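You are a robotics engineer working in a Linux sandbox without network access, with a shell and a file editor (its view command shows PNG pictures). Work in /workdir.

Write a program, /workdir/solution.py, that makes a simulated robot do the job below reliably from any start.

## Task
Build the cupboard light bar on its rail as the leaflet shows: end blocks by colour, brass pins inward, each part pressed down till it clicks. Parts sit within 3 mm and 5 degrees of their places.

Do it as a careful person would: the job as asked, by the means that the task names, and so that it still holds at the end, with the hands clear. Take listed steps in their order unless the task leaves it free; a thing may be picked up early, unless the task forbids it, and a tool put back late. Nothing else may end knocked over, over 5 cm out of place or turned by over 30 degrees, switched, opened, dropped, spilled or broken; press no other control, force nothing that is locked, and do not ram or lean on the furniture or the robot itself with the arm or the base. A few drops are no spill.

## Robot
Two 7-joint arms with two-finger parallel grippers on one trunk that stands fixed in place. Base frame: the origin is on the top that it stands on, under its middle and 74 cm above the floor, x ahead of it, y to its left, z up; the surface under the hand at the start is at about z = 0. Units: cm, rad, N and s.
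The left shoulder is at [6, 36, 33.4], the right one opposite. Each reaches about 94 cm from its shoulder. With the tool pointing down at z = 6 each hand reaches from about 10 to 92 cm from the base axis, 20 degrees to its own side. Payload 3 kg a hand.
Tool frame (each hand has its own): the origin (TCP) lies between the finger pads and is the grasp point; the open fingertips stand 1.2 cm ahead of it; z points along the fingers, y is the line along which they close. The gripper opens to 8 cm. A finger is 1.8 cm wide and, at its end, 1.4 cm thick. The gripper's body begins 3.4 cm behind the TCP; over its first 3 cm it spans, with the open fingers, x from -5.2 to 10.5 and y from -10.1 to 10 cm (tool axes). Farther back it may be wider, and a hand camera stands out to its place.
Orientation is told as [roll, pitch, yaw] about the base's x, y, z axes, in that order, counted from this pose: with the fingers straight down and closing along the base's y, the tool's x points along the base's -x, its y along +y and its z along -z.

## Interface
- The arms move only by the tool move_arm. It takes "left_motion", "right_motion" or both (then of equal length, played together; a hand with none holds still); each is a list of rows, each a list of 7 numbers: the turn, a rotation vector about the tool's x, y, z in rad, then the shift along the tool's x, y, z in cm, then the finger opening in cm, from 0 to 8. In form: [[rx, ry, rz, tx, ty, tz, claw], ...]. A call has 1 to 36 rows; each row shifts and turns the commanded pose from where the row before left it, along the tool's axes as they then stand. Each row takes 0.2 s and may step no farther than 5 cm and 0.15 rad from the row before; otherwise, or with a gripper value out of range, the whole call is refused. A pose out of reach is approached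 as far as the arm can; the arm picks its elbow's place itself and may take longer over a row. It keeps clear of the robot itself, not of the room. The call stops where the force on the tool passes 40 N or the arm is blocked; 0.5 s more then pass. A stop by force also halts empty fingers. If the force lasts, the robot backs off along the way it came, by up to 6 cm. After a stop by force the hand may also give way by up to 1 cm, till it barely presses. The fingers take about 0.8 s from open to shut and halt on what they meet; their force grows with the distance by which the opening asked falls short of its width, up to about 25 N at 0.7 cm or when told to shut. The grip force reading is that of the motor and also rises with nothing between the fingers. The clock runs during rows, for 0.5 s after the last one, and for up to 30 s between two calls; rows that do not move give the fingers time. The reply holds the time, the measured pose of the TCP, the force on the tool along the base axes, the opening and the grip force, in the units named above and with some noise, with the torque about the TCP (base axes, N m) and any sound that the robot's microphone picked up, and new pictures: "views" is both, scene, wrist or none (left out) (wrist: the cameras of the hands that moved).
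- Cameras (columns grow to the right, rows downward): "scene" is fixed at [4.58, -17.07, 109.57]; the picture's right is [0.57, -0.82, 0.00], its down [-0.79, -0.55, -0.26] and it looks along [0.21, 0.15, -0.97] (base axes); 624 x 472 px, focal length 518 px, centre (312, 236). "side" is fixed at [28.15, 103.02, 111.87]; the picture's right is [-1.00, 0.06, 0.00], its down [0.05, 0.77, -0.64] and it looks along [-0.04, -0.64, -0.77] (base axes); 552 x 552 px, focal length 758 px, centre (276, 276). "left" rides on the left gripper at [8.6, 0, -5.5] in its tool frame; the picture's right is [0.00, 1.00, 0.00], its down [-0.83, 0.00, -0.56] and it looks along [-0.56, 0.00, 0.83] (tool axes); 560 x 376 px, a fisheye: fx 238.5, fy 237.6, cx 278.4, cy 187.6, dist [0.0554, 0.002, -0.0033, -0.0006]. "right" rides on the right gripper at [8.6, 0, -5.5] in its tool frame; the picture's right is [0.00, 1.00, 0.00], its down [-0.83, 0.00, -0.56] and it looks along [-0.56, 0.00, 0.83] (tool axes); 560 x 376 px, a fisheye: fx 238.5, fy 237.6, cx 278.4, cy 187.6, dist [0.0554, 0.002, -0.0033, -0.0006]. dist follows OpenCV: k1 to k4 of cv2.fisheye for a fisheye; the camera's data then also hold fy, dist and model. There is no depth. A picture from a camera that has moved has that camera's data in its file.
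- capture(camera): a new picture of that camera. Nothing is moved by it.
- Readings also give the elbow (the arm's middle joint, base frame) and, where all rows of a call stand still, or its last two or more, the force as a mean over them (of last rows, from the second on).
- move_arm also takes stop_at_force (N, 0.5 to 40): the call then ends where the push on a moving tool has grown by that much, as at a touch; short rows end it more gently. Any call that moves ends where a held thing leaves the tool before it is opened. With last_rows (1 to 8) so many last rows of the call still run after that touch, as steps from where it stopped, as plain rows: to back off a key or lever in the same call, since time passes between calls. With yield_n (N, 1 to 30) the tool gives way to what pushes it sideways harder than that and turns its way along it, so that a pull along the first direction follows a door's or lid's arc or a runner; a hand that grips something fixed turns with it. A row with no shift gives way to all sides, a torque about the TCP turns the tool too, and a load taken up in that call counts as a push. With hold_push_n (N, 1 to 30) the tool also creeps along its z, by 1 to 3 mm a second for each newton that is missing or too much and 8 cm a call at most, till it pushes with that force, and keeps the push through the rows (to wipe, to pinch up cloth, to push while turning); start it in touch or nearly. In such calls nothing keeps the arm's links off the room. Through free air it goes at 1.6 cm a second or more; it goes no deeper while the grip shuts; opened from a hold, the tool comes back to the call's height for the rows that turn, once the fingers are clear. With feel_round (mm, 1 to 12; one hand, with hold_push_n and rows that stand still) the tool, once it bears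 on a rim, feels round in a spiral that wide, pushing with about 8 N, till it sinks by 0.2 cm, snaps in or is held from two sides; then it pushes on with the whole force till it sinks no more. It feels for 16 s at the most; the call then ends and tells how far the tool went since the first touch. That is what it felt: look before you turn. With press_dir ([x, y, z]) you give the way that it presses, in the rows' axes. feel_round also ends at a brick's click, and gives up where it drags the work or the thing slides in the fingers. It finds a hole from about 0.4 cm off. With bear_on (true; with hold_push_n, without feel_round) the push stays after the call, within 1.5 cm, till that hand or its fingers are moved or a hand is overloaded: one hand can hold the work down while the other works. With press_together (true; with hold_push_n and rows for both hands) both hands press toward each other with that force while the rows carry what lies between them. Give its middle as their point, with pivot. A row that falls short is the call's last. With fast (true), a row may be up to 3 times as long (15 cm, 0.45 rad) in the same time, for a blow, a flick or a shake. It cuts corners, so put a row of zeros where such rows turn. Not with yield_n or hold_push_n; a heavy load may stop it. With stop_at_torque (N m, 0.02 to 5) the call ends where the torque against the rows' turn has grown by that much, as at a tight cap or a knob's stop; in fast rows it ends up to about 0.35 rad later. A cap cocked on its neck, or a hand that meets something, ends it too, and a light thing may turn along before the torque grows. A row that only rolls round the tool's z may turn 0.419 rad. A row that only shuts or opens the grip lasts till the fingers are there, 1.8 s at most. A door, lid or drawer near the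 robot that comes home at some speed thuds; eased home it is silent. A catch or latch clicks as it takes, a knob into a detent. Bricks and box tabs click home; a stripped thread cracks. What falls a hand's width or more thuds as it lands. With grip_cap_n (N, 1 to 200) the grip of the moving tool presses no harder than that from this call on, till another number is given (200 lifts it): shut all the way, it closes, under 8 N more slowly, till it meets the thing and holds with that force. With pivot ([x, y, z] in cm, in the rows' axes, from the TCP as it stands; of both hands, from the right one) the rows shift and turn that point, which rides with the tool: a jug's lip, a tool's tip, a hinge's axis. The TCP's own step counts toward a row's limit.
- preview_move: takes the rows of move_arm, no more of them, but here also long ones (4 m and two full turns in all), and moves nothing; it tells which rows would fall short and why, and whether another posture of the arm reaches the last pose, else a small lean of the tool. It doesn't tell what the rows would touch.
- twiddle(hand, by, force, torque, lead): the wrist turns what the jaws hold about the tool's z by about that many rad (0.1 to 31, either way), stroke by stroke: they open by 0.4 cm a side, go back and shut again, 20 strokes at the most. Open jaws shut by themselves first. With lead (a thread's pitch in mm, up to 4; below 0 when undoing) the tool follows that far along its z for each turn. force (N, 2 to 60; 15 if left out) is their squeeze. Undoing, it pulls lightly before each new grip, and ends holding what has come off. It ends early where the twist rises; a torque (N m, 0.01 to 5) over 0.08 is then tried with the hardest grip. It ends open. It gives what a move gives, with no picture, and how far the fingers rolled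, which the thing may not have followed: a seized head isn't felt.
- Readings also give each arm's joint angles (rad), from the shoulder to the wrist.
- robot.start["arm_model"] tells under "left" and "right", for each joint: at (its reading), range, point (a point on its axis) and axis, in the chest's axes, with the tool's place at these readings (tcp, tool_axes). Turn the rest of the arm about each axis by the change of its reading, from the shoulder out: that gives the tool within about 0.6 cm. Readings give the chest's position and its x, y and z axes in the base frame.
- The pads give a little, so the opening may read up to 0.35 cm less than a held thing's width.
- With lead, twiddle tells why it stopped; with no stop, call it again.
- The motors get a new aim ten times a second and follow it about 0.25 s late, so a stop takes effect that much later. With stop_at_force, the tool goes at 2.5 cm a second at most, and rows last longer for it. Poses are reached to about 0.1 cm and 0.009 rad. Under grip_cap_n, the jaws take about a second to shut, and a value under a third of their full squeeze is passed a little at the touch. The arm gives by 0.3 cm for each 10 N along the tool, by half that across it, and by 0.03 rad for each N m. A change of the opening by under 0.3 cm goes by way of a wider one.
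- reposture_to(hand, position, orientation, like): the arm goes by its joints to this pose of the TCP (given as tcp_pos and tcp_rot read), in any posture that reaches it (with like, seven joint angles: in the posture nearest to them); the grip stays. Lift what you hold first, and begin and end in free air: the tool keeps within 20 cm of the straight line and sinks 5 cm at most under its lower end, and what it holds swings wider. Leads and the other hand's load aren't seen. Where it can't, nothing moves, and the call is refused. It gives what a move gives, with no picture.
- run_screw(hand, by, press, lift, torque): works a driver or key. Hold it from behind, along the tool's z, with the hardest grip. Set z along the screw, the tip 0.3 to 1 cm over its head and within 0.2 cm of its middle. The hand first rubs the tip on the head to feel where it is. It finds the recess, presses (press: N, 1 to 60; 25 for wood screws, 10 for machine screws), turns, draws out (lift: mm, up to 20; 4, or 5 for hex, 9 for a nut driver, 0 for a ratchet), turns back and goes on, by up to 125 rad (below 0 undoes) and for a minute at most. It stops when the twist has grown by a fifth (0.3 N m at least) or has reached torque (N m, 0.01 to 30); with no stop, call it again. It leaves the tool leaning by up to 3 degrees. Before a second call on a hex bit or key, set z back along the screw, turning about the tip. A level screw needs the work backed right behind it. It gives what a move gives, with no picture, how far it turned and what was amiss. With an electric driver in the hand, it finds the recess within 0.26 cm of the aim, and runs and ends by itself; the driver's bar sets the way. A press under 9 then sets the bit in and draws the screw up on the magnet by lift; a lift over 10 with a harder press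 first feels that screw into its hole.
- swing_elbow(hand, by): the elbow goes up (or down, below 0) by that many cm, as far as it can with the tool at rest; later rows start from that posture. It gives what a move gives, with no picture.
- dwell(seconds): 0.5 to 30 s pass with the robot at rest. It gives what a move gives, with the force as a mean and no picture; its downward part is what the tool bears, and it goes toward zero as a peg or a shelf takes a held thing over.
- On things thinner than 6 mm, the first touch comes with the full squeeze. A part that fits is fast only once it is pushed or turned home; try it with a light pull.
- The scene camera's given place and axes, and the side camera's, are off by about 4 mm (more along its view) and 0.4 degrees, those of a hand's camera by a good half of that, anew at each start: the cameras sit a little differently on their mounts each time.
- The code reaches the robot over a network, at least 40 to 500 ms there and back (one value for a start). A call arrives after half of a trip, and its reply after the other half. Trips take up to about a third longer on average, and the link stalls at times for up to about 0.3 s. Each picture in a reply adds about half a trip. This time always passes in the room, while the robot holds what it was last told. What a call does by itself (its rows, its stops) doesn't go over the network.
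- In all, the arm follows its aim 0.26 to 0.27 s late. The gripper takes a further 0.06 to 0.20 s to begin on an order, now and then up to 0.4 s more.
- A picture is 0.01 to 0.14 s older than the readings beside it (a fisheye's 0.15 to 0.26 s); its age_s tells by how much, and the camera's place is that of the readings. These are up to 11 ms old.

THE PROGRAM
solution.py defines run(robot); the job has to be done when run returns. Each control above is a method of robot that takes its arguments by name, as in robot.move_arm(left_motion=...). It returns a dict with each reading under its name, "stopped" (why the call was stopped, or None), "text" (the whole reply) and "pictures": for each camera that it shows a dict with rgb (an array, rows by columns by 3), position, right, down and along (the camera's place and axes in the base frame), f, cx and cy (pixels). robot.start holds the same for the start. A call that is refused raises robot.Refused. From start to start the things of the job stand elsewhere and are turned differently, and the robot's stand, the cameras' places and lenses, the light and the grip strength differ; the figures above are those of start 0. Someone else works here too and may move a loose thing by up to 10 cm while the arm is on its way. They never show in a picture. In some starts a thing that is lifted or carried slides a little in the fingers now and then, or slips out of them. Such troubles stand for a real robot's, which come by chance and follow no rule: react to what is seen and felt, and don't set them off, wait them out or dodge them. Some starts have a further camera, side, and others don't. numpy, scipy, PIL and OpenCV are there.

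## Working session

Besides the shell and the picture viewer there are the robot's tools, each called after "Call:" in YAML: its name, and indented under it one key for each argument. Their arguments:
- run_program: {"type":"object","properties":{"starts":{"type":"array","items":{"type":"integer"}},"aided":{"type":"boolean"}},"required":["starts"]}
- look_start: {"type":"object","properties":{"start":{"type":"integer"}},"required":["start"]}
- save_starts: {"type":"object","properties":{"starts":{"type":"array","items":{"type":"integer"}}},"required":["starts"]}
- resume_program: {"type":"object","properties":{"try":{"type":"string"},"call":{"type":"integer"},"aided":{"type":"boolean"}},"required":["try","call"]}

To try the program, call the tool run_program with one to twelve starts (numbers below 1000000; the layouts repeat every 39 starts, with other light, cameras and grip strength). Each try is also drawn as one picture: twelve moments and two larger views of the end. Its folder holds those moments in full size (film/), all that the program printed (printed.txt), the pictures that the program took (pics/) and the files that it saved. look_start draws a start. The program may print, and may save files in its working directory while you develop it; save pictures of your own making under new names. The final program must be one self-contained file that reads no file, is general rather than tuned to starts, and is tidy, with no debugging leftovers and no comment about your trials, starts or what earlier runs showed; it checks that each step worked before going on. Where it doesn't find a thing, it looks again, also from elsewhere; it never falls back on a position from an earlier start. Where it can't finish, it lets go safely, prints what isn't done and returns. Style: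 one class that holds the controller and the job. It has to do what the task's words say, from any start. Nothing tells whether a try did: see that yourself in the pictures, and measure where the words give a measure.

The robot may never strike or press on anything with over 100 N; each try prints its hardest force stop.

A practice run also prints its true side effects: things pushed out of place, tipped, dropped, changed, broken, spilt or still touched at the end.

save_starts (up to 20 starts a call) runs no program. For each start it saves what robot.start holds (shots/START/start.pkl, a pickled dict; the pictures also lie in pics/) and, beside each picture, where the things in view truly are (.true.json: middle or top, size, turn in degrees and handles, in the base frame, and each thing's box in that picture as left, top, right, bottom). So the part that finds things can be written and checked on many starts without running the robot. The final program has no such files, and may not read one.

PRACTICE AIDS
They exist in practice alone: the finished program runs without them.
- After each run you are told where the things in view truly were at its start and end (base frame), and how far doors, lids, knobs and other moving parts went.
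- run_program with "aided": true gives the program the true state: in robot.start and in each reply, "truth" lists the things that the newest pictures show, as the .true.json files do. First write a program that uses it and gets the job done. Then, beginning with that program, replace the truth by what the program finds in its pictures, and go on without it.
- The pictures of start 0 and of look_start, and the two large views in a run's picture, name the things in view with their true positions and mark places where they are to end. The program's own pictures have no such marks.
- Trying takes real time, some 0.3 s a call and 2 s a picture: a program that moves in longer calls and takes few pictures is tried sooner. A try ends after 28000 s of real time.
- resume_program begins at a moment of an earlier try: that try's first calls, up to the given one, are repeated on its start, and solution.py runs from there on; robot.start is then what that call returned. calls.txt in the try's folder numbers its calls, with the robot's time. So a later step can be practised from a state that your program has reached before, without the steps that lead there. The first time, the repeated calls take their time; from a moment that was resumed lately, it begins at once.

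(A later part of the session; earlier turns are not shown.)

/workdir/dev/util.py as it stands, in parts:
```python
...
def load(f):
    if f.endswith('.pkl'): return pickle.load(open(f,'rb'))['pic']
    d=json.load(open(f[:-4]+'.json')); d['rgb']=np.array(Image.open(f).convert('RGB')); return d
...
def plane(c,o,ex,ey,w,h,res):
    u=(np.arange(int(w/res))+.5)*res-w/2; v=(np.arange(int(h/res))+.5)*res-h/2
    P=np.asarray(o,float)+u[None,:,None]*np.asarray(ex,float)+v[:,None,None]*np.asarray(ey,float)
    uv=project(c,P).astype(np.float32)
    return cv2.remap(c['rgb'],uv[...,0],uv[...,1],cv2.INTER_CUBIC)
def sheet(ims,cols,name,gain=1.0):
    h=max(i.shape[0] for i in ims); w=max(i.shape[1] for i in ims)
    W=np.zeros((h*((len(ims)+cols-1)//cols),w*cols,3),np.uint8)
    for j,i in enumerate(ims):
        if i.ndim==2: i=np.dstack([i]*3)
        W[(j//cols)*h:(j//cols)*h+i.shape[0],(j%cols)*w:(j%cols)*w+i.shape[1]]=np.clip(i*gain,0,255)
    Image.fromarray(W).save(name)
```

View /workdir/dev/a.png

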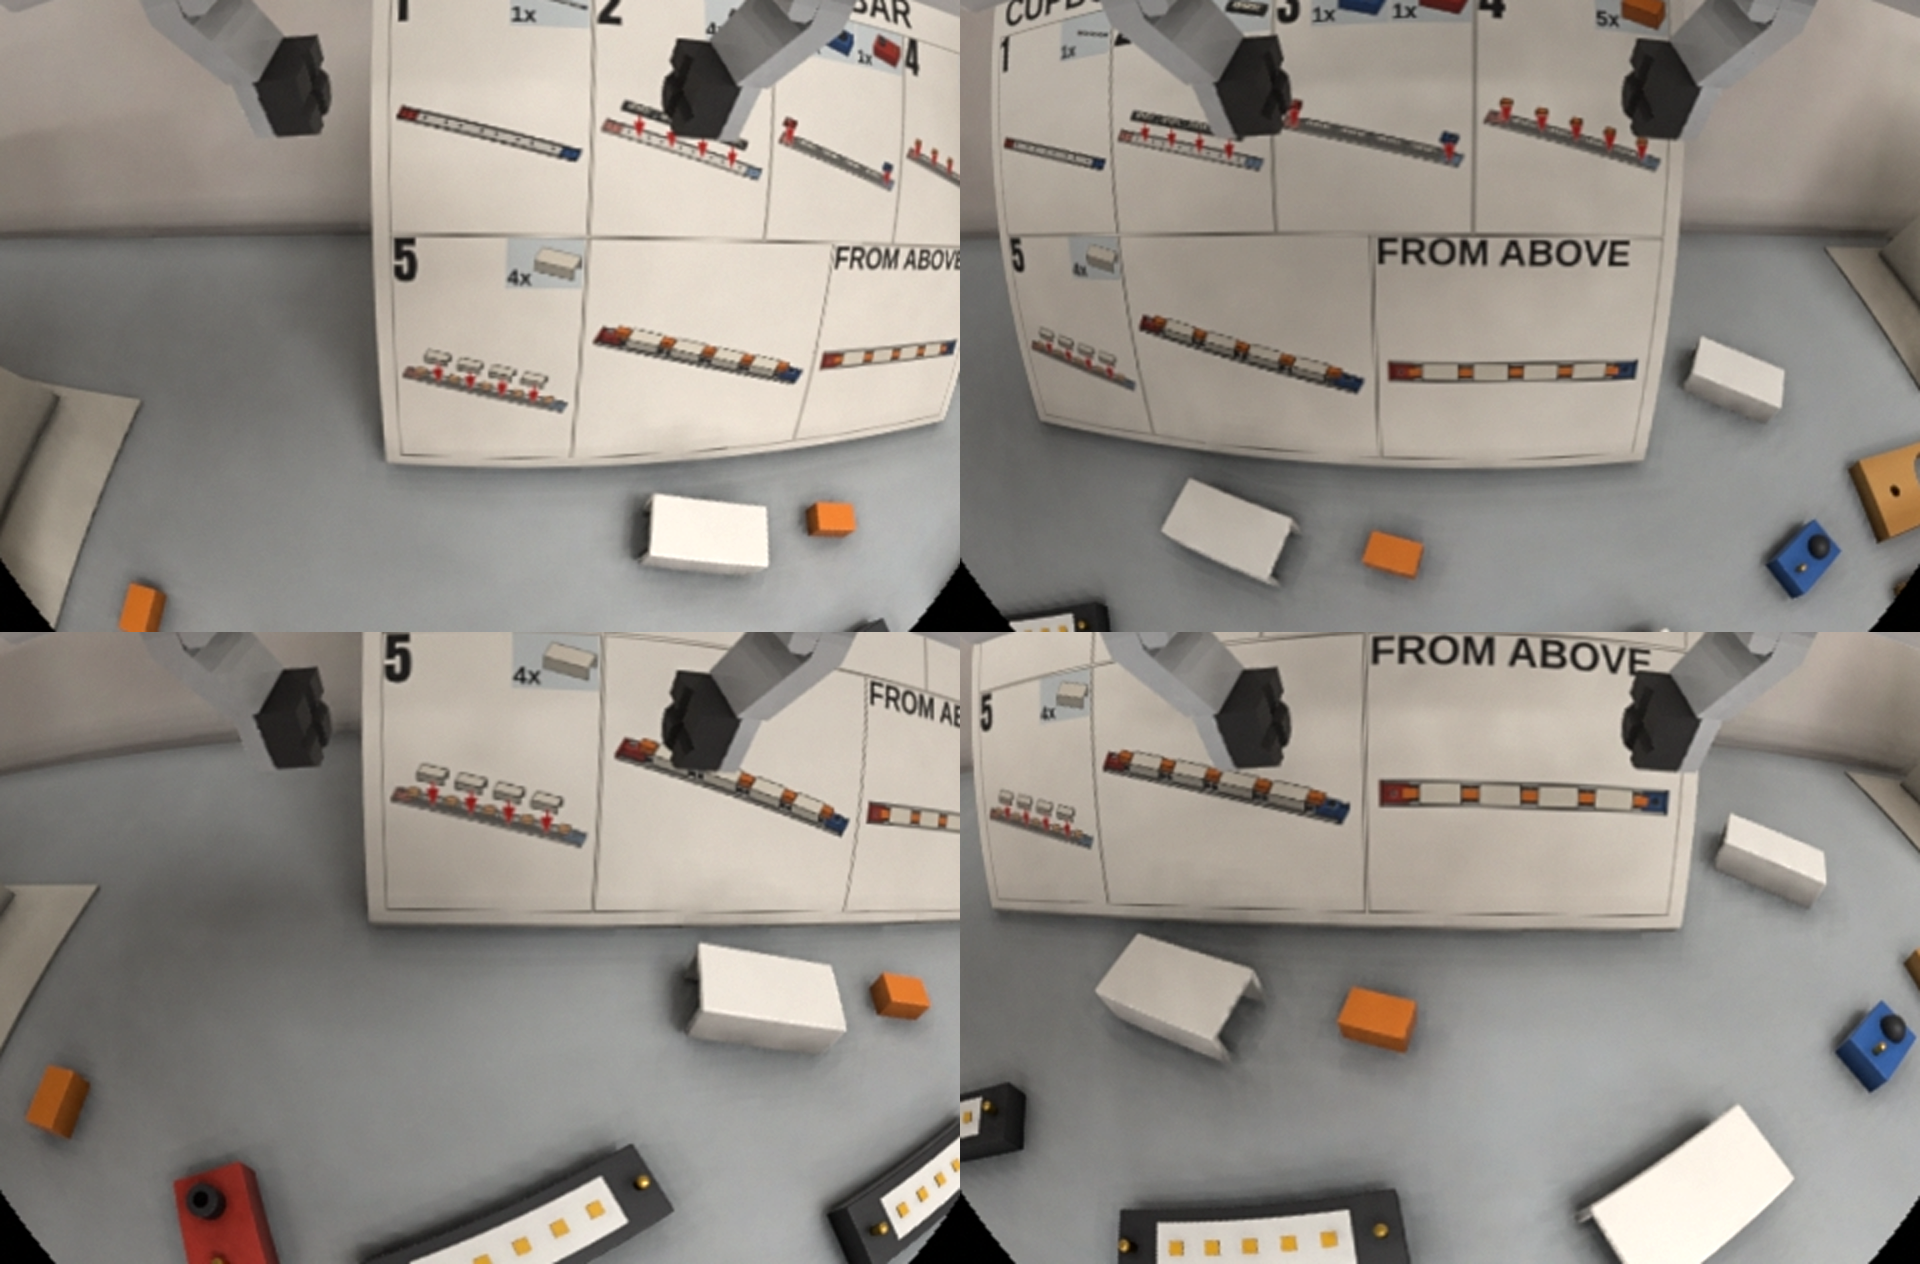

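View /workdir/dev/b.png

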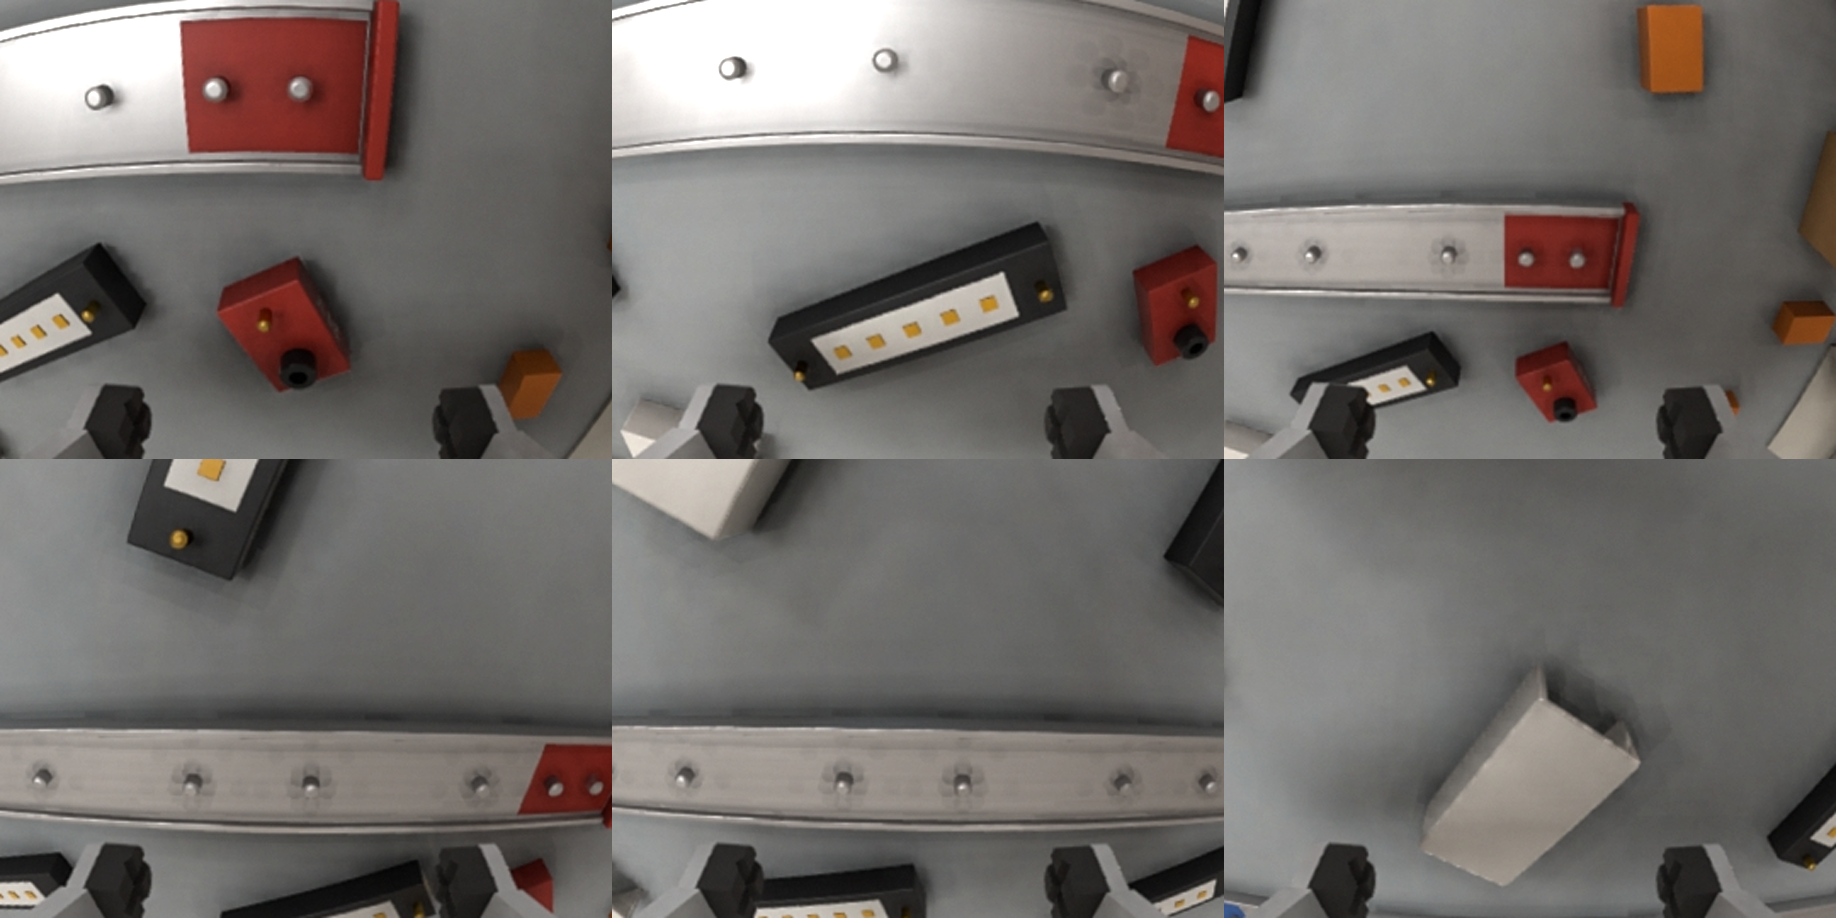

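```bash
cd /workdir/dev; cat >> util.py <<'EOF'
def grid(im,w,h,res,step=1.0):
    im=im.copy()
    for u in np.arange(-int(w/2/step),int(w/2/step)+1)*step:
        x=int(round((u+w/2)/res-.5)); cv2.line(im,(x,0),(x,10),(0,255,0),1); cv2.putText(im,'%g'%u,(x+2,22),0,0.4,(0,255,0))
        for v in np.arange(-int(h/2/step),int(h/2/step)+1)*step:
            y=int(round((v+h/2)/res-.5)); cv2.circle(im,(x,y),1,(0,255,0),-1)
    return im
def top(c,x,y,z,yaw,w,h,res=0.02,g=True):
    a=np.radians(yaw); ex=[np.cos(a),np.sin(a),0]; ey=[np.sin(a),-np.cos(a),0]
    im=plane(c,[x,y,z],ex,ey,w,h,res)
    return grid(im,w,h,res) if g else im
EOF
python3 -c "
from util import *
L=lambda n:load(f'../runs/003_start0/{n}.pkl')
a=np.radians(-91); ex=np.array([np.cos(a),np.sin(a)])
c=np.array([29.6,8.5])-20*ex
ims=[top(L('part0'),*c,0.3,-91,12,6),top(L('part0'),*c,0.9,-91,12,6),top(L('part2'),*c,0.3,-91,12,6),
top(L('part1'),37.8,21.2,1.4,114,12,6),top(L('leafb2'),37.8,21.2,1.4,114,12,6),top(L('part2'),37.8,21.2,1.4,114,12,6),
top(L('part0'),37.5,31.2,1.4,-154,12,6),top(L('part1'),37.5,31.2,1.4,-154,12,6),top(L('part2'),37.5,31.2,1.4,-154,12,6),
top(L('part5'),17.7,5,2.3,-36,12,6),top(L('part2'),22,34.2,1.4,-172,12,6),top(L('leafb0'),43.4,-22.9,1.4,-64,12,6),
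]
sheet(ims,3,'a.png',1.3)
"
```

```text
(no output)
```

View /workdir/dev/a.png

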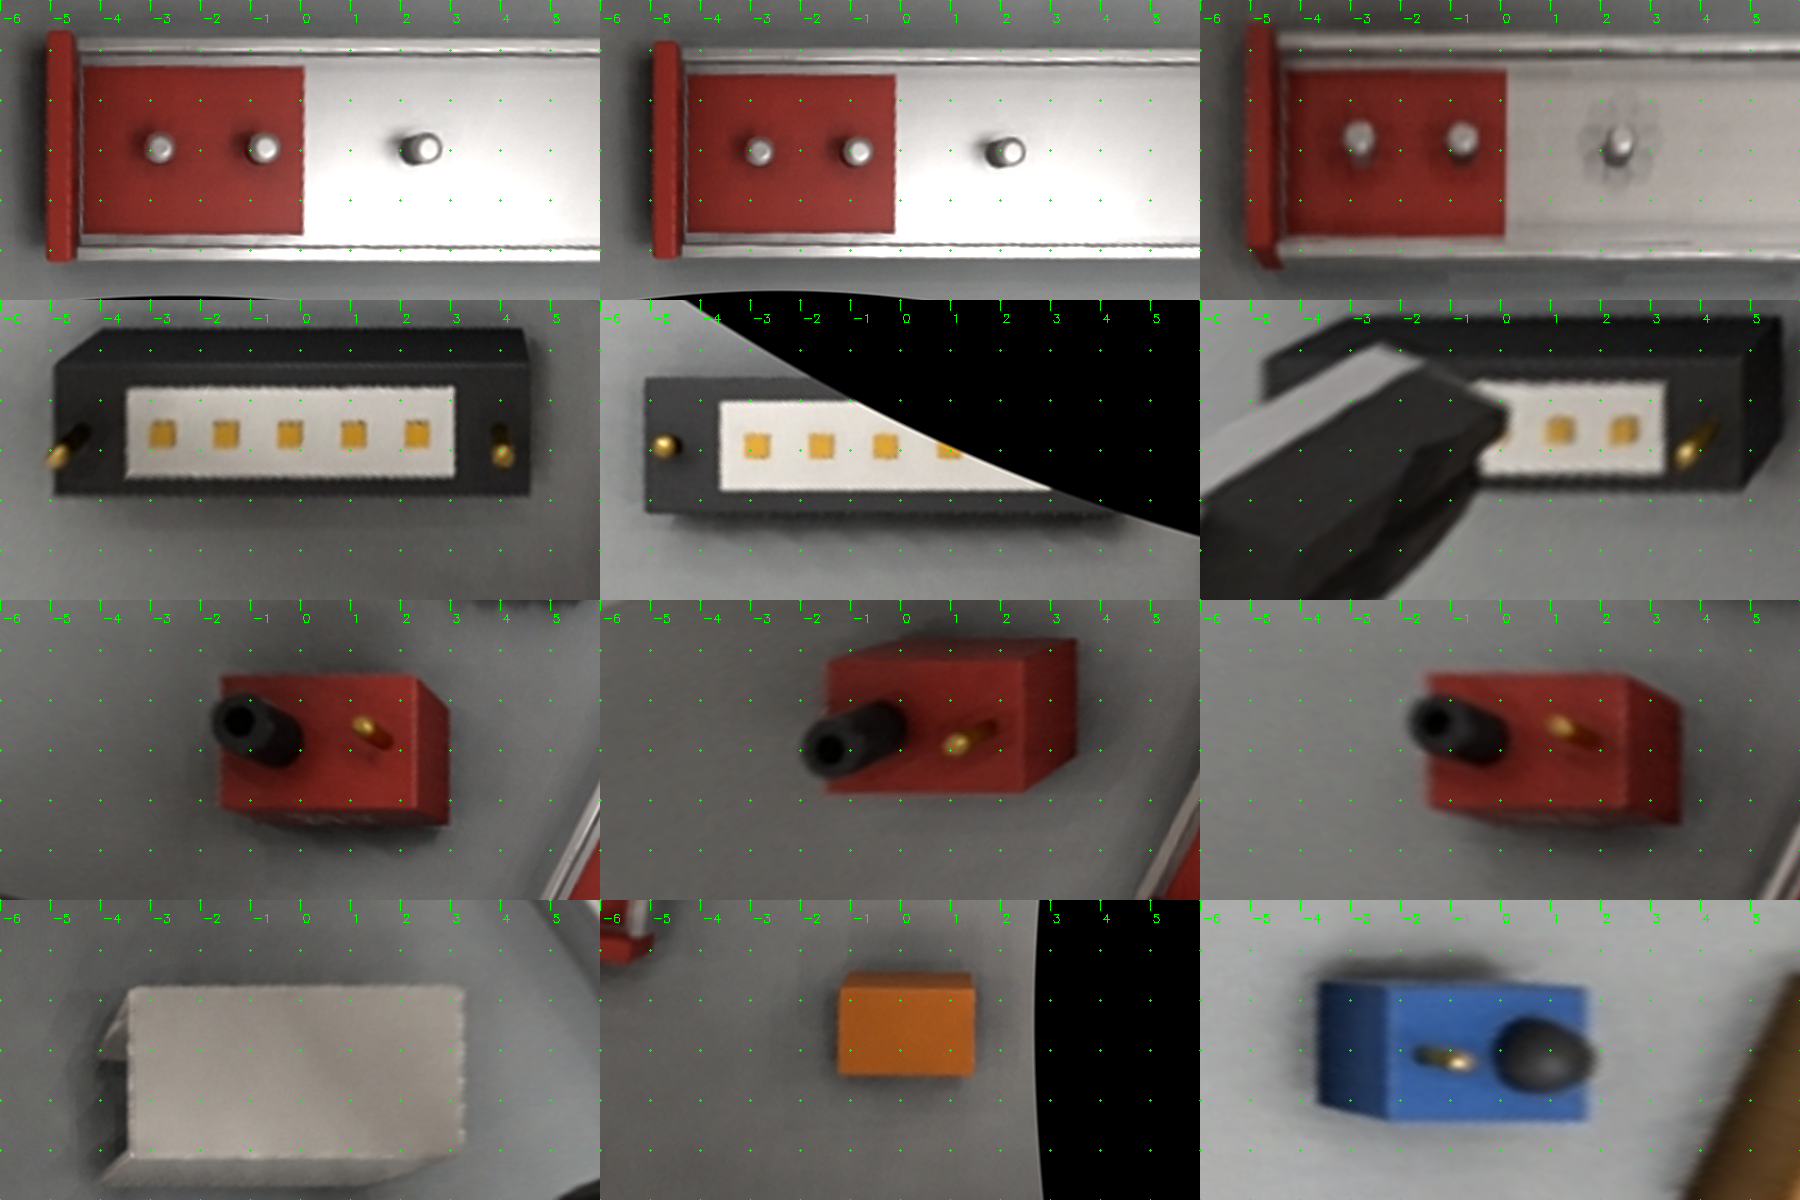

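```bash
cd /workdir; cat > dev/base.py <<'EOF'
import numpy as np, cv2, pickle, math, time
from scipy.spatial.transform import Rotation as Rot
R0=np.diag([-1.,1.,-1.])
def ori(yaw,pitch=0,roll=0):
    return Rot.from_euler('xyz',[roll,pitch,yaw]).as_matrix()@R0
class B:
    def __init__(s,robot):
        s.r=robot; s.last=robot.start; s.n=0
        s.cmd={h:s.pose(h) for h in('left','right')}
    def pose(s,h):
        return np.array(s.last[h+'_tcp_pos'],float), Rot.from_euler('xyz',s.last[h+'_tcp_rot']).as_matrix()@R0
    def rows(s,h,way,step=4.0,turn=0.14):
        p,R=s.cmd[h]; rows=[]
        for q,Q,c in way:
            q=np.array(q,float)
            rv=Rot.from_matrix(R.T@Q).as_rotvec()
            n=max(1,int(np.ceil(max(np.linalg.norm(q-p)/step,np.linalg.norm(rv)/turn))))
            d=(q-p)/n
            for i in range(n):
                rows.append([*(rv/n),*(R.T@d),min(8,max(0,c))])
                R=R@Rot.from_rotvec(rv/n).as_matrix()
            p=q
        s.cmd[h]=(p,R)
        return [[float(x) for x in r] for r in rows]
    def go(s,h,way,views='none',step=4.0,still=0,tag='',**kw):
        rows=s.rows(h,way,step)
        rows+= [[0,0,0,0,0,0,rows[-1][6]]]*still
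        while rows:
            s.last=s.r.move_arm(**{h+'_motion':rows[:36]},views=views if len(rows)<=36 else 'none',**kw); rows=rows[36:]
            if s.last['stopped'] or 'out of reach' in s.last['text']: 
                s.show(h,tag); s.cmd[h]=s.pose(h); return s.last
        s.show(h,tag)
        return s.last
    def show(s,h,tag=''):
        l=s.last; p,R=s.pose(h); q,Q=s.cmd[h]
        extra=[x for x in l['text'].split('\n') if not x.startswith(('left_','right_','chest','time','left joints','right joints','truth'))]
        print(tag,'t',l['time'],l[h+'_tcp_pos'],'err',np.round(p-q,2),np.round(Rot.from_matrix(R@Q.T).as_rotvec(),3),'F',l.get(h+'_mean force',l[h+'_force']),'op',l[h+'_opening'],l[h+'_finger_force'],l['stopped'] or '',extra or '')
    def keep(s,name,cam):
        pickle.dump({'pic':s.last['pictures'][cam],'read':{k:v for k,v in s.last.items() if k!='pictures'}},open(name+'.pkl','wb'))
    def truth(s,name,near):
        c=[t for t in s.last['truth'] if t['name']==name]
        return min(c,key=lambda t:np.hypot(t['centre'][0]-near[0],t['centre'][1]-near[1])) if c else None
EOF
cat dev/base.py > solution.py; cat >> solution.py <<'EOF'
def run(robot):
    b=B(robot); D=np.radians
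    h='left'
    b.go(h,[([50,45,35],ori(0),8)],still=2)
    h='right'
    b.go(h,[([40,-10,25],ori(0),8)],still=2)
    k=0
    for (x,y,z,yaw,pit,roll) in [(36,-10,14,0,0,0),(36,0,14,0,0,0),(36,12,14,0,0,0),(36,25,14,0,0,0),(29,-3,10,90,0,0),(29,15,10,90,0,0),(29,32,10,90,0,0),(29,0,8,-90,0,0),(29,-14,8,-90,0,0),(29,-14,8,-90,20,0),(29,-10,10,-60,0,20),(33,-5,7,0,20,0),(33,-10,6,0,0,0),(30,5,25,0,10,0)]:
        b.go(h,[([x,y,z],ori(D(yaw))@Rot.from_euler('yx',[D(pit),D(roll)]).as_matrix(),8)],views='wrist',still=3); b.keep(f'cal{k}',h); k+=1
    b.go(h,[([22,-8,8],ori(0),0)],still=2)
    for d in (0.05,0.1,0.15,0.2,0.15,0.1,0.05,0):
        b.go(h,[([22+d,-8,8],ori(0),0)],still=1,tag='small')
    b.go(h,[([22,-8,2.5],ori(0),0)],still=2,views='wrist'); b.keep('closed',h)
    b.go(h,[([22,-8,0.5],ori(0),0)],step=0.1,stop_at_force=3,tag='touch')
    b.go(h,[(b.cmd[h][0],ori(0),0)],still=3,tag='after')
    b.go(h,[([22,-8,9],ori(0),4.4)],still=2)
    R=ori(D(-78))
    b.go(h,[([37.1,4.3,9],R,4.4),([37.1,4.3,5],R,4.4)],still=2,views='wrist'); b.keep('pre',h)
    b.go(h,[([37.1,4.3,1.7],R,4.4)],still=1,step=1)
    b.go(h,[([37.1,4.3,1.7],R,0)],still=3,tag='grip')
    b.go(h,[([37.1,4.3,6],R,0)],still=2,views='wrist',tag='lift'); b.keep('held',h)
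    print(b.truth('lamp module',[37,4]))
    R=ori(D(-91)); t=np.array([29.6,8.5])+5*np.array([np.cos(D(-91)),np.sin(D(-91))])
    b.go(h,[([*t,6],R,0),([*t,3.6],R,0)],still=2,views='wrist',tag='hover'); b.keep('hover',h)
    print(b.truth('lamp module',t),t)
    z=3.0
    while z>1.0:
        b.go(h,[([*t,z],R,0)],still=2,tag='down %.1f'%z); z-=0.1
        if b.last[h+'_force'][2]>25 or b.last['stopped']: break
    b.go(h,[(b.cmd[h][0],R,0)],still=2,views='wrist',tag='seat'); b.keep('seat',h)
    b.go(h,[(b.cmd[h][0],R,4.4)],still=3,tag='open')
    b.go(h,[([*t,6],R,4.4)],still=2,views='wrist',tag='up'); b.keep('up',h)
    print(b.truth('lamp module',t),t)
EOF
```

```text
(no output)
```

Call:
run_program:
  starts: [0]
  aided: true

```text
start 0: the program ran to its end; ended at 108 s after 55 calls; force stops 0; side effects: none; picture: runs/004_start0/film.png
truly, at the start (base frame, cm): light rail middle [29.6, 8.5, 0.6], turned -91.0 degrees; lamp module middle [37.8, 21.2, 1.1], turned 114.0 degrees; lamp module middle [18.0, 19.3, 1.1], turned 155.0 degrees; lamp module middle [37.1, 4.3, 1.1], turned -78.0 degrees; lamp module middle [18.3, -21.0, 1.1], turned 169.0 degrees; power block middle [37.5, 31.2, 1.1], turned -154.0 degrees; sensor block middle [43.4, -22.9, 1.1], turned -64.0 degrees; link piece middle [22.0, 34.2, 0.7], turned -172.0 degrees; link piece middle [33.7, 43.9, 0.7], turned 90.0 degrees; link piece middle [13.4, -7.1, 0.7], turned 116.0 degrees; link piece middle [46.4, 1.0, 0.7], turned 76.0 degrees; link piece middle [40.8, 41.0, 0.7], turned 1.0 degrees; opal cover middle [17.7, 5.0, 1.2], turned -36.0 degrees; opal cover middle [46.8, 10.0, 1.2], turned -104.0 degrees; opal cover middle [38.4, -10.1, 1.2], turned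 115.0 degrees; opal cover middle [56.5, -22.2, 1.2], turned -122.0 degrees
truly, at the end (base frame, cm): light rail middle [29.7, 8.5, 0.6], turned -91.0 degrees; lamp module middle [37.8, 21.2, 1.1], turned 114.0 degrees; lamp module middle [18.0, 19.3, 1.1], turned 155.0 degrees; lamp module middle [29.6, 3.5, 1.6], turned -91.0 degrees; lamp module middle [18.3, -21.0, 1.1], turned 169.0 degrees; power block middle [37.5, 31.2, 1.1], turned -154.0 degrees; sensor block middle [43.4, -22.9, 1.1], turned -64.0 degrees; link piece middle [22.0, 34.2, 0.7], turned -172.0 degrees; link piece middle [33.7, 43.9, 0.7], turned 90.0 degrees; link piece middle [13.4, -7.1, 0.7], turned 116.0 degrees; link piece middle [46.4, 1.0, 0.7], turned 76.0 degrees; link piece middle [40.8, 41.0, 0.7], turned 1.0 degrees; opal cover middle [17.7, 5.0, 1.2], turned -36.0 degrees; opal cover middle [46.8, 10.0, 1.2], turned -104.0 degrees; opal cover middle [38.4, -10.1, 1.2], turned 115.0 degrees; opal cover middle [56.5, -22.2, 1.2], turned -122.0 degrees
, 3.43, 2.99] err [-0.03 -0.07  0.09] [0.002 0.004 0.003] F [0.17, 0.04, -0.39] op 2.72 24.8  
down 2.8 t 81.8 [29.48, 3.43, 2.83] err [-0.03 -0.07  0.03] [0.002 0.004 0.003] F [0.09, -0.07, -0.53] op 2.72 25.2  
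down 2.7 t 83.2 [29.43, 3.52, 2.72] err [-0.08  0.02  0.02] [0.002 0.004 0.003] F [0.11, 0.22, -0.45] op 2.72 25.2  
down 2.6 t 84.5 [29.49, 3.43, 2.63] err [-0.02 -0.07  0.03] [0.002 0.004 0.003] F [0.27, 0.37, 0.0] op 2.72 24.6  
down 2.5 t 86.0 [29.56, 3.51, 2.38] err [ 0.05  0.01 -0.12] [0.002 0.005 0.003] F [-0.28, 0.04, -0.54] op 2.72 24.8  
down 2.4 t 87.4 [29.56, 3.5, 2.39] err [ 0.05 -0.   -0.01] [0.002 0.005 0.003] F [-0.47, -0.14, -0.34] op 2.72 25.1  
down 2.3 t 88.8 [29.57, 3.49, 2.28] err [ 0.06 -0.01 -0.02] [0.002 0.004 0.003] F [-0.66, -0.33, 1.53] op 2.72 25.1  
down 2.2 t 90.3 [29.53, 3.48, 2.19] err [ 0.02 -0.02 -0.01] [0.    0.002 0.003] F [-1.4, -1.01, 0.74] op 2.72 25.1  ['heard: snap']
down 2.1 t 91.7 [29.53, 3.49, 2.19] err [ 0.02 -0.01  0.09] [-0.    -0.     0.003] F [-0.76, -0.81, 2.75] op 2.72 24.8  
down 2.0 t 93.1 [29.53, 3.49, 2.19] err [ 0.02 -0.01  0.19] [-0.    -0.     0.003] F [-1.51, -2.08, 6.0] op 2.72 24.7  
down 1.9 t 94.5 [29.54, 3.49, 2.19] err [ 0.03 -0.01  0.29] [-0.    -0.     0.003] F [-2.38, -2.78, 9.21] op 2.72 25.0  
down 1.8 t 95.9 [29.53, 3.49, 2.19] err [ 0.02 -0.01  0.39] [-0.    -0.     0.003] F [-0.42, -0.96, 11.12] op 2.72 25.4  
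down 1.7 t 97.3 [29.54, 3.5, 2.19] err [ 0.03 -0.    0.49] [-0.    -0.     0.003] F [-3.71, -4.09, 15.41] op 2.72 25.3  
down 1.6 t 98.7 [29.54, 3.5, 2.19] err [ 0.03 -0.    0.59] [ 0.002 -0.     0.003] F [-4.19, -4.59, 18.04] op 2.72 25.2  
down 1.5 t 100.1 [29.54, 3.5, 2.18] err [ 0.03 -0.    0.68] [0.002 0.002 0.003] F [-5.04, -5.56, 21.22] op 2.72 25.3  
down 1.4 t 101.5 [29.55, 3.5, 2.18] err [ 0.04 -0.    0.78] [0.002 0.002 0.003] F [-5.65, -6.17, 24.31] op 2.72 24.6  
down 1.3 t 102.9 [29.55, 3.51, 2.18] err [0.04 0.01 0.88] [0.002 0.003 0.003] F [-6.08, -6.72, 27.42] op 2.73 24.8  
seat t 104.3 [29.56, 3.51, 2.18] err [0.05 0.01 0.88] [0.002 0.003 0.003] F [-6.19, -6.5, 27.27] op 2.73 25.2  
open t 106.6 [29.56, 3.5, 2.17] err [ 0.05 -0.    0.87] [0.002 0.003 0.003] F [-0.06, -0.01, 0.13] op 4.47 0.1  
up t 108.2 [29.5, 3.51, 6.12] err [-0.01  0.01  0.12] [0.002 0.003 0.003] F [0.25, -0.28, 0.1] op 4.47 0.0  
{'name': 'lamp module', 'centre': [29.6, 3.5, 1.6], 'size': [9.9, 2.8, 2.1], 'yaw': -91.0, 'tilt': 0, 'foot_top_z': [0.5, 2.6]} [29.51273797  3.50076152]
```

```bash
cd /workdir; head -42 runs/004_start0/printed.txt | cut -c1-220; cd dev;  python3 -c "
from util import *
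L=lambda n:load(f'../runs/004_start0/{n}.pkl')
sheet([L(n)['rgb'] for n in ['closed','pre','held','hover','seat','up']],3,'a.png',1.2)
"
```

```text
 t 2.9 [49.86, 45.01, 34.95] err [-0.14  0.01 -0.05] [0.    0.    0.002] F [-0.34, 0.57, 0.08] op 8.0 0.1  
 t 5.3 [39.89, -9.99, 24.69] err [-0.11  0.01 -0.31] [0.    0.    0.002] F [-0.11, 0.2, -0.2] op 8.01 0.1  
 t 7.3 [35.83, -10.03, 13.76] err [-0.17 -0.03 -0.24] [0. 0. 0.] F [-0.04, -0.08, -0.52] op 8.01 0.1  
 t 9.5 [35.66, 0.02, 13.82] err [-0.34  0.02 -0.18] [0. 0. 0.] F [0.23, 0.25, -0.08] op 8.01 0.0  
 t 11.7 [35.83, 11.99, 13.84] err [-0.17 -0.01 -0.16] [0. 0. 0.] F [0.07, 0.44, -0.1] op 8.01 0.1  
 t 14.0 [35.9, 25.02, 13.91] err [-0.1   0.02 -0.09] [0. 0. 0.] F [0.25, 0.63, 0.02] op 8.01 0.1  
 t 18.0 [29.08, -2.77, 10.02] err [0.08 0.23 0.02] [-0.002 -0.004 -0.004] F [0.17, -0.34, 0.01] op 8.01 0.1  
 t 20.5 [29.08, 15.11, 9.68] err [ 0.08  0.11 -0.32] [-0.002 -0.004 -0.004] F [0.16, 0.5, 0.08] op 8.01 0.1  
 t 23.1 [28.79, 32.03, 9.93] err [-0.21  0.03 -0.07] [-0.002 -0.004 -0.004] F [0.43, 0.44, -0.07] op 8.01 0.0  
 t 29.2 [28.99, -0.15, 7.81] err [-0.01 -0.15 -0.19] [-0.002  0.002 -0.   ] F [0.18, -0.19, -0.07] op 8.01 0.0  
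 t 31.6 [29.1, -14.04, 7.87] err [ 0.1  -0.04 -0.13] [-0.002  0.002 -0.   ] F [-0.15, -0.59, 0.26] op 8.01 0.0  
 t 33.7 [29.0, -14.07, 7.9] err [ 0.   -0.07 -0.1 ] [-0.001 -0.002 -0.003] F [-0.04, -0.08, -0.25] op 8.01 0.1  
 t 36.5 [28.97, -9.97, 9.91] err [-0.03  0.03 -0.09] [-0.002 -0.003  0.   ] F [-0.26, -0.29, 0.04] op 8.01 0.0  
 t 39.6 [32.99, -5.04, 6.95] err [-0.01 -0.04 -0.05] [ 0.005 -0.    -0.002] F [0.21, 0.34, 0.0] op 8.01 0.1  
 t 41.7 [32.98, -10.14, 6.0] err [-0.02 -0.14  0.  ] [ 0.    -0.    -0.002] F [0.22, 0.01, 0.08] op 8.01 0.0  
 t 44.6 [29.81, 4.84, 24.96] err [-0.19 -0.16 -0.04] [-0.002  0.001 -0.004] F [-0.22, 0.26, 0.33] op 8.01 0.1  
 t 47.2 [21.82, -8.06, 7.91] err [-0.18 -0.06 -0.09] [-0.002 -0.002 -0.003] F [-0.03, 0.01, -0.34] op 0.0 19.8  
small t 48.4 [21.92, -8.06, 7.94] err [-0.13 -0.06 -0.06] [-0.002 -0.002 -0.003] F [0.4, 0.4, -0.8] op 0.0 19.8  
small t 49.6 [22.06, -8.08, 7.95] err [-0.04 -0.08 -0.05] [-0.002 -0.002 -0.003] F [-0.1, 0.2, 0.2] op 0.0 19.6  
small t 50.9 [22.06, -8.08, 7.95] err [-0.09 -0.08 -0.05] [-0.002 -0.002 -0.003] F [0.0, 0.5, -0.2] op 0.0 19.6  
small t 52.1 [22.06, -8.08, 7.95] err [-0.14 -0.08 -0.05] [-0.002 -0.002 -0.003] F [0.3, -0.5, -0.4] op 0.0 20.2  
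small t 53.3 [22.15, -8.03, 7.96] err [ 0.   -0.03 -0.04] [-0.002 -0.002 -0.003] F [1.9, 0.5, 0.6] op 0.0 19.9  
small t 54.5 [22.07, -8.09, 7.93] err [-0.03 -0.09 -0.07] [-0.002 -0.002 -0.003] F [-0.2, -1.2, 0.6] op 0.0 19.8  
small t 55.7 [22.07, -8.09, 7.93] err [ 0.02 -0.09 -0.07] [-0.002 -0.002 -0.003] F [-0.7, 0.8, 0.2] op 0.0 20.0  
small t 56.9 [21.92, -8.07, 7.94] err [-0.08 -0.07 -0.06] [-0.002 -0.002 -0.003] F [0.3, -0.7, 0.2] op 0.0 19.3  
 t 58.8 [22.01, -8.05, 2.39] err [ 0.01 -0.05 -0.11] [-0.002 -0.002 -0.002] F [0.4, 0.07, -0.29] op 0.0 19.9  
touch t 62.6 [21.93, -8.1, 1.24] err [-0.07 -0.1   0.74] [-0.002 -0.002 -0.003] F [0.0, -1.4, 0.1] op 0.0 19.7 stopped in row 14 (right hand): the force on the tool changed by as much as was asked; the commanded pose now
after t 64.2 [21.94, -8.1, 1.24] err [0.01 0.   0.  ] [-0.002 -0.002 -0.003] F [0.01, -0.06, 0.12] op 0.0 19.8  
 t 66.4 [21.97, -8.06, 8.99] err [-0.03 -0.06 -0.01] [0.002 0.004 0.005] F [-0.48, -0.28, -0.22] op 4.42 0.1  
 t 69.9 [37.18, 4.3, 4.91] err [ 0.08  0.   -0.09] [ 0.    -0.002  0.   ] F [0.09, 0.43, -0.59] op 4.42 0.2  
 t 71.8 [37.18, 4.35, 1.69] err [ 0.08  0.05 -0.01] [ 0.    -0.002  0.002] F [0.2, -1.3, -0.3] op 4.42 0.1  
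grip t 73.8 [37.19, 4.34, 1.68] err [ 0.09  0.04 -0.02] [ 0.    -0.002  0.   ] F [0.02, -0.07, 0.16] op 2.72 25.0  
lift t 75.5 [37.11, 4.4, 5.88] err [ 0.01  0.1  -0.12] [ 0.    -0.002  0.   ] F [0.27, -0.18, -0.01] op 2.72 25.1  
{'name': 'lamp module', 'centre': [37.1, 4.4, 5.3], 'size': [9.9, 2.8, 2.1], 'yaw': -78.0, 'tilt': 0, 'foot_top_z': [4.2, 6.3]}
hover t 77.5 [29.57, 3.51, 3.77] err [0.06 0.01 0.17] [0.002 0.004 0.003] F [-0.06, 0.28, -0.74] op 2.72 25.3  
{'name': 'lamp module', 'centre': [29.6, 3.5, 3.1], 'size': [9.9, 2.8, 2.1], 'yaw': -91.0, 'tilt': 0, 'foot_top_z': [2.1, 4.2]} [29.51273797  3.50076152]
down 3.0 t 79.0 [29.5, 3.42, 3.11] err [-0.01 -0.08  0.11] [0.002 0.004 0.003] F [0.29, 0.08, -0.76] op 2.72 25.0  
down 2.9 t 80.4 [29.48, 3.43, 2.99] err [-0.03 -0.07  0.09] [0.002 0.004 0.003] F [0.17, 0.04, -0.39] op 2.72 24.8  
down 2.8 t 81.8 [29.48, 3.43, 2.83] err [-0.03 -0.07  0.03] [0.002 0.004 0.003] F [0.09, -0.07, -0.53] op 2.72 25.2  
down 2.7 t 83.2 [29.43, 3.52, 2.72] err [-0.08  0.02  0.02] [0.002 0.004 0.003] F [0.11, 0.22, -0.45] op 2.72 25.2  
down 2.6 t 84.5 [29.49, 3.43, 2.63] err [-0.02 -0.07  0.03] [0.002 0.004 0.003] F [0.27, 0.37, 0.0] op 2.72 24.6  
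down 2.5 t 86.0 [29.56, 3.51, 2.38] err [ 0.05  0.01 -0.12] [0.002 0.005 0.003] F [-0.28, 0.04, -0.54] op 2.72 24.8  
```

View /workdir/dev/a.png

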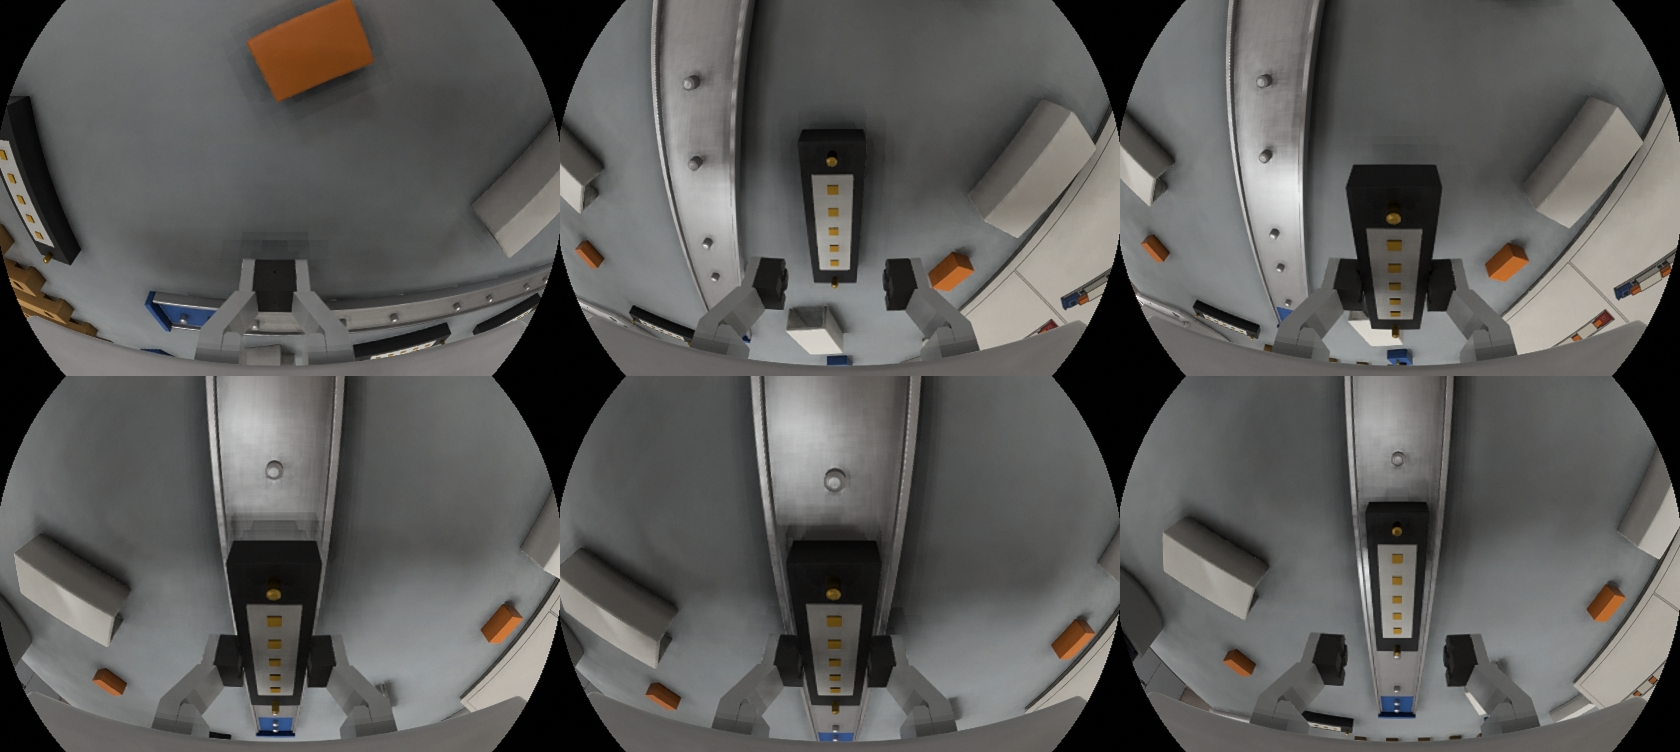

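```bash
cd /workdir/dev; cat >> util.py <<'EOF'
import glob
def start(s): return pickle.load(open(f'/workdir/shots/{s}/start.pkl','rb'))
def truth(s):
    th={}
    for f in glob.glob(f'/workdir/shots/{s}/pics/*.true.json'):
        for t in json.load(open(f))['things']: th[(t['name'],tuple(t['centre']))]=t
    return list(th.values())
EOF
python3 -c "
from util import *
ims=[]
for s in [0,1,2,6,9,13,16,23,26,32,35,37]:
    d=start(s); T=truth(s)
    cy=[t for t in T if 'rail' in t['name']][0]['centre'][1]; cy=round(cy/10)*10
    im=plane(d['pictures']['scene'],[35,cy,0],[0,-1,0],[-1,0,0],130,90,0.21).copy()
    im=np.clip(im*(120/np.median(im[im>0])),0,255).astype(np.uint8)
    f=lambda x,y:(int((cy-y+65)/0.21),int((35-x+45)/0.21))
    for x in range(0,81,10):
        for y in range(cy-60,cy+61,10): cv2.circle(im,f(x,y),1,(0,255,0),-1)
    for y in range(cy-60,cy+61,20): cv2.putText(im,str(y),f(-5,y),0,0.4,(0,255,0))
    cv2.putText(im,'s%d'%s,(5,20),0,0.7,(255,255,0),2)
    ims.append(im)
sheet(ims,3,'a.png')
"
python3 -c "
from util import *
print(start(0)['pictures']['scene']['rgb'].dtype)
P=[]
for s in range(39):
    T=truth(s); r=[t for t in T if 'rail' in t['name']][0]
    xs=[t['centre'][0] for t in T]; ys=[t['centre'][1] for t in T]
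    print(s,r['centre'][:2],'x',min(xs),max(xs),'y',min(ys),max(ys),'tilt',set(t['tilt'] for t in T),set(t['foot_top_z'][0] for t in T), end=' | ' if s%2==0 else '\n')
"
```

```text
uint8
0 [29.6, 8.5] x 13.4 56.5 y -22.9 43.9 tilt {0} {0.0} | 1 [29.1, 1.0] x 17.3 58.7 y -24.2 37.7 tilt {0} {0.0}
2 [29.9, 6.3] x 10.5 58.1 y -24.5 36.1 tilt {0} {0.0} | 3 [28.2, 6.3] x 17.9 56.2 y -25.1 38.7 tilt {0} {0.0}
4 [28.4, 8.5] x 19.0 49.8 y -24.5 38.2 tilt {0} {0.0} | 5 [28.5, 5.5] x 11.3 56.1 y -24.6 40.4 tilt {0} {0.0}
6 [27.7, 53.8] x 8.2 52.8 y 25.1 84.7 tilt {0} {0.0} | 7 [28.5, 5.5] x 9.7 46.2 y -25.6 43.9 tilt {0} {0.0}
8 [28.5, 5.5] x 8.6 55.5 y -23.9 40.1 tilt {0} {0.0} | 9 [29.1, 45.5] x 14.6 56.0 y 14.4 78.1 tilt {0} {0.0}
10 [28.8, 19.4] x 11.8 55.5 y -14.3 44.6 tilt {0} {0.0} | 11 [30.2, 7.9] x 16.6 55.3 y -23.3 43.8 tilt {0} {0.0}
12 [27.6, 11.8] x 11.5 46.4 y -21.3 38.3 tilt {0} {0.0} | 13 [29.9, 9.3] x 9.4 46.9 y -26.1 37.4 tilt {0} {0.0}
14 [29.3, 18.5] x 16.6 51.5 y -12.0 47.5 tilt {0} {0.0} | 15 [28.5, 15.5] x 19.9 52.3 y -13.1 48.0 tilt {0} {0.0}
16 [20.5, 5.0] x 17.4 59.8 y -24.7 40.7 tilt {0} {0.0} | 17 [28.5, 5.5] x 16.1 54.5 y -28.0 40.6 tilt {0} {0.0}
18 [29.3, 7.7] x 13.6 55.7 y -24.6 41.1 tilt {0} {0.0} | 19 [28.3, 10.1] x 18.1 52.1 y -19.4 46.9 tilt {0} {0.0}
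20 [30.6, 7.1] x 13.5 55.2 y -28.5 40.9 tilt {0} {0.0} | 21 [28.5, 5.5] x 14.2 52.2 y -25.6 39.9 tilt {0} {0.0}
22 [28.5, 5.5] x 16.7 55.5 y -25.0 38.9 tilt {0} {0.0} | 23 [19.6, 20.1] x 7.5 46.4 y -15.1 53.3 tilt {0} {0.0}
24 [28.5, 5.5] x 16.9 54.5 y -26.3 43.6 tilt {0} {0.0} | 25 [28.5, 5.5] x 14.6 56.5 y -25.5 43.9 tilt {0} {0.0}
26 [24.2, 11.1] x 10.6 48.7 y -17.9 47.1 tilt {0} {0.0} | 27 [28.5, 10.5] x 9.2 60.4 y -21.2 46.9 tilt {0} {0.0}
28 [28.8, 17.4] x 20.3 57.5 y -18.5 48.4 tilt {0} {0.0} | 29 [28.5, 5.5] x 16.4 61.1 y -23.1 41.8 tilt {0} {0.0}
30 [28.5, 15.5] x 11.8 53.4 y -16.1 52.2 tilt {0} {0.0} | 31 [28.0, 5.9] x 16.8 56.8 y -24.9 42.7 tilt {0} {0.0}
32 [25.8, -1.7] x 25.8 55.4 y -24.5 37.9 tilt {0} {0.0} | 33 [28.5, 5.5] x 14.6 59.6 y -26.3 39.7 tilt {0} {0.0}
34 [28.5, 5.5] x 10.9 51.7 y -25.9 37.8 tilt {0} {0.0} | 35 [30.3, 46.8] x 14.1 58.4 y 14.3 76.3 tilt {0} {0.0}
36 [28.6, 4.9] x 13.1 48.4 y -25.7 41.0 tilt {0} {0.0} | 37 [28.5, 45.5] x 16.7 52.6 y 14.9 81.2 tilt {0} {0.0}
38 [31.0, 7.8] x 17.8 56.9 y -24.3 43.3 tilt {0} {0.0} | 
```

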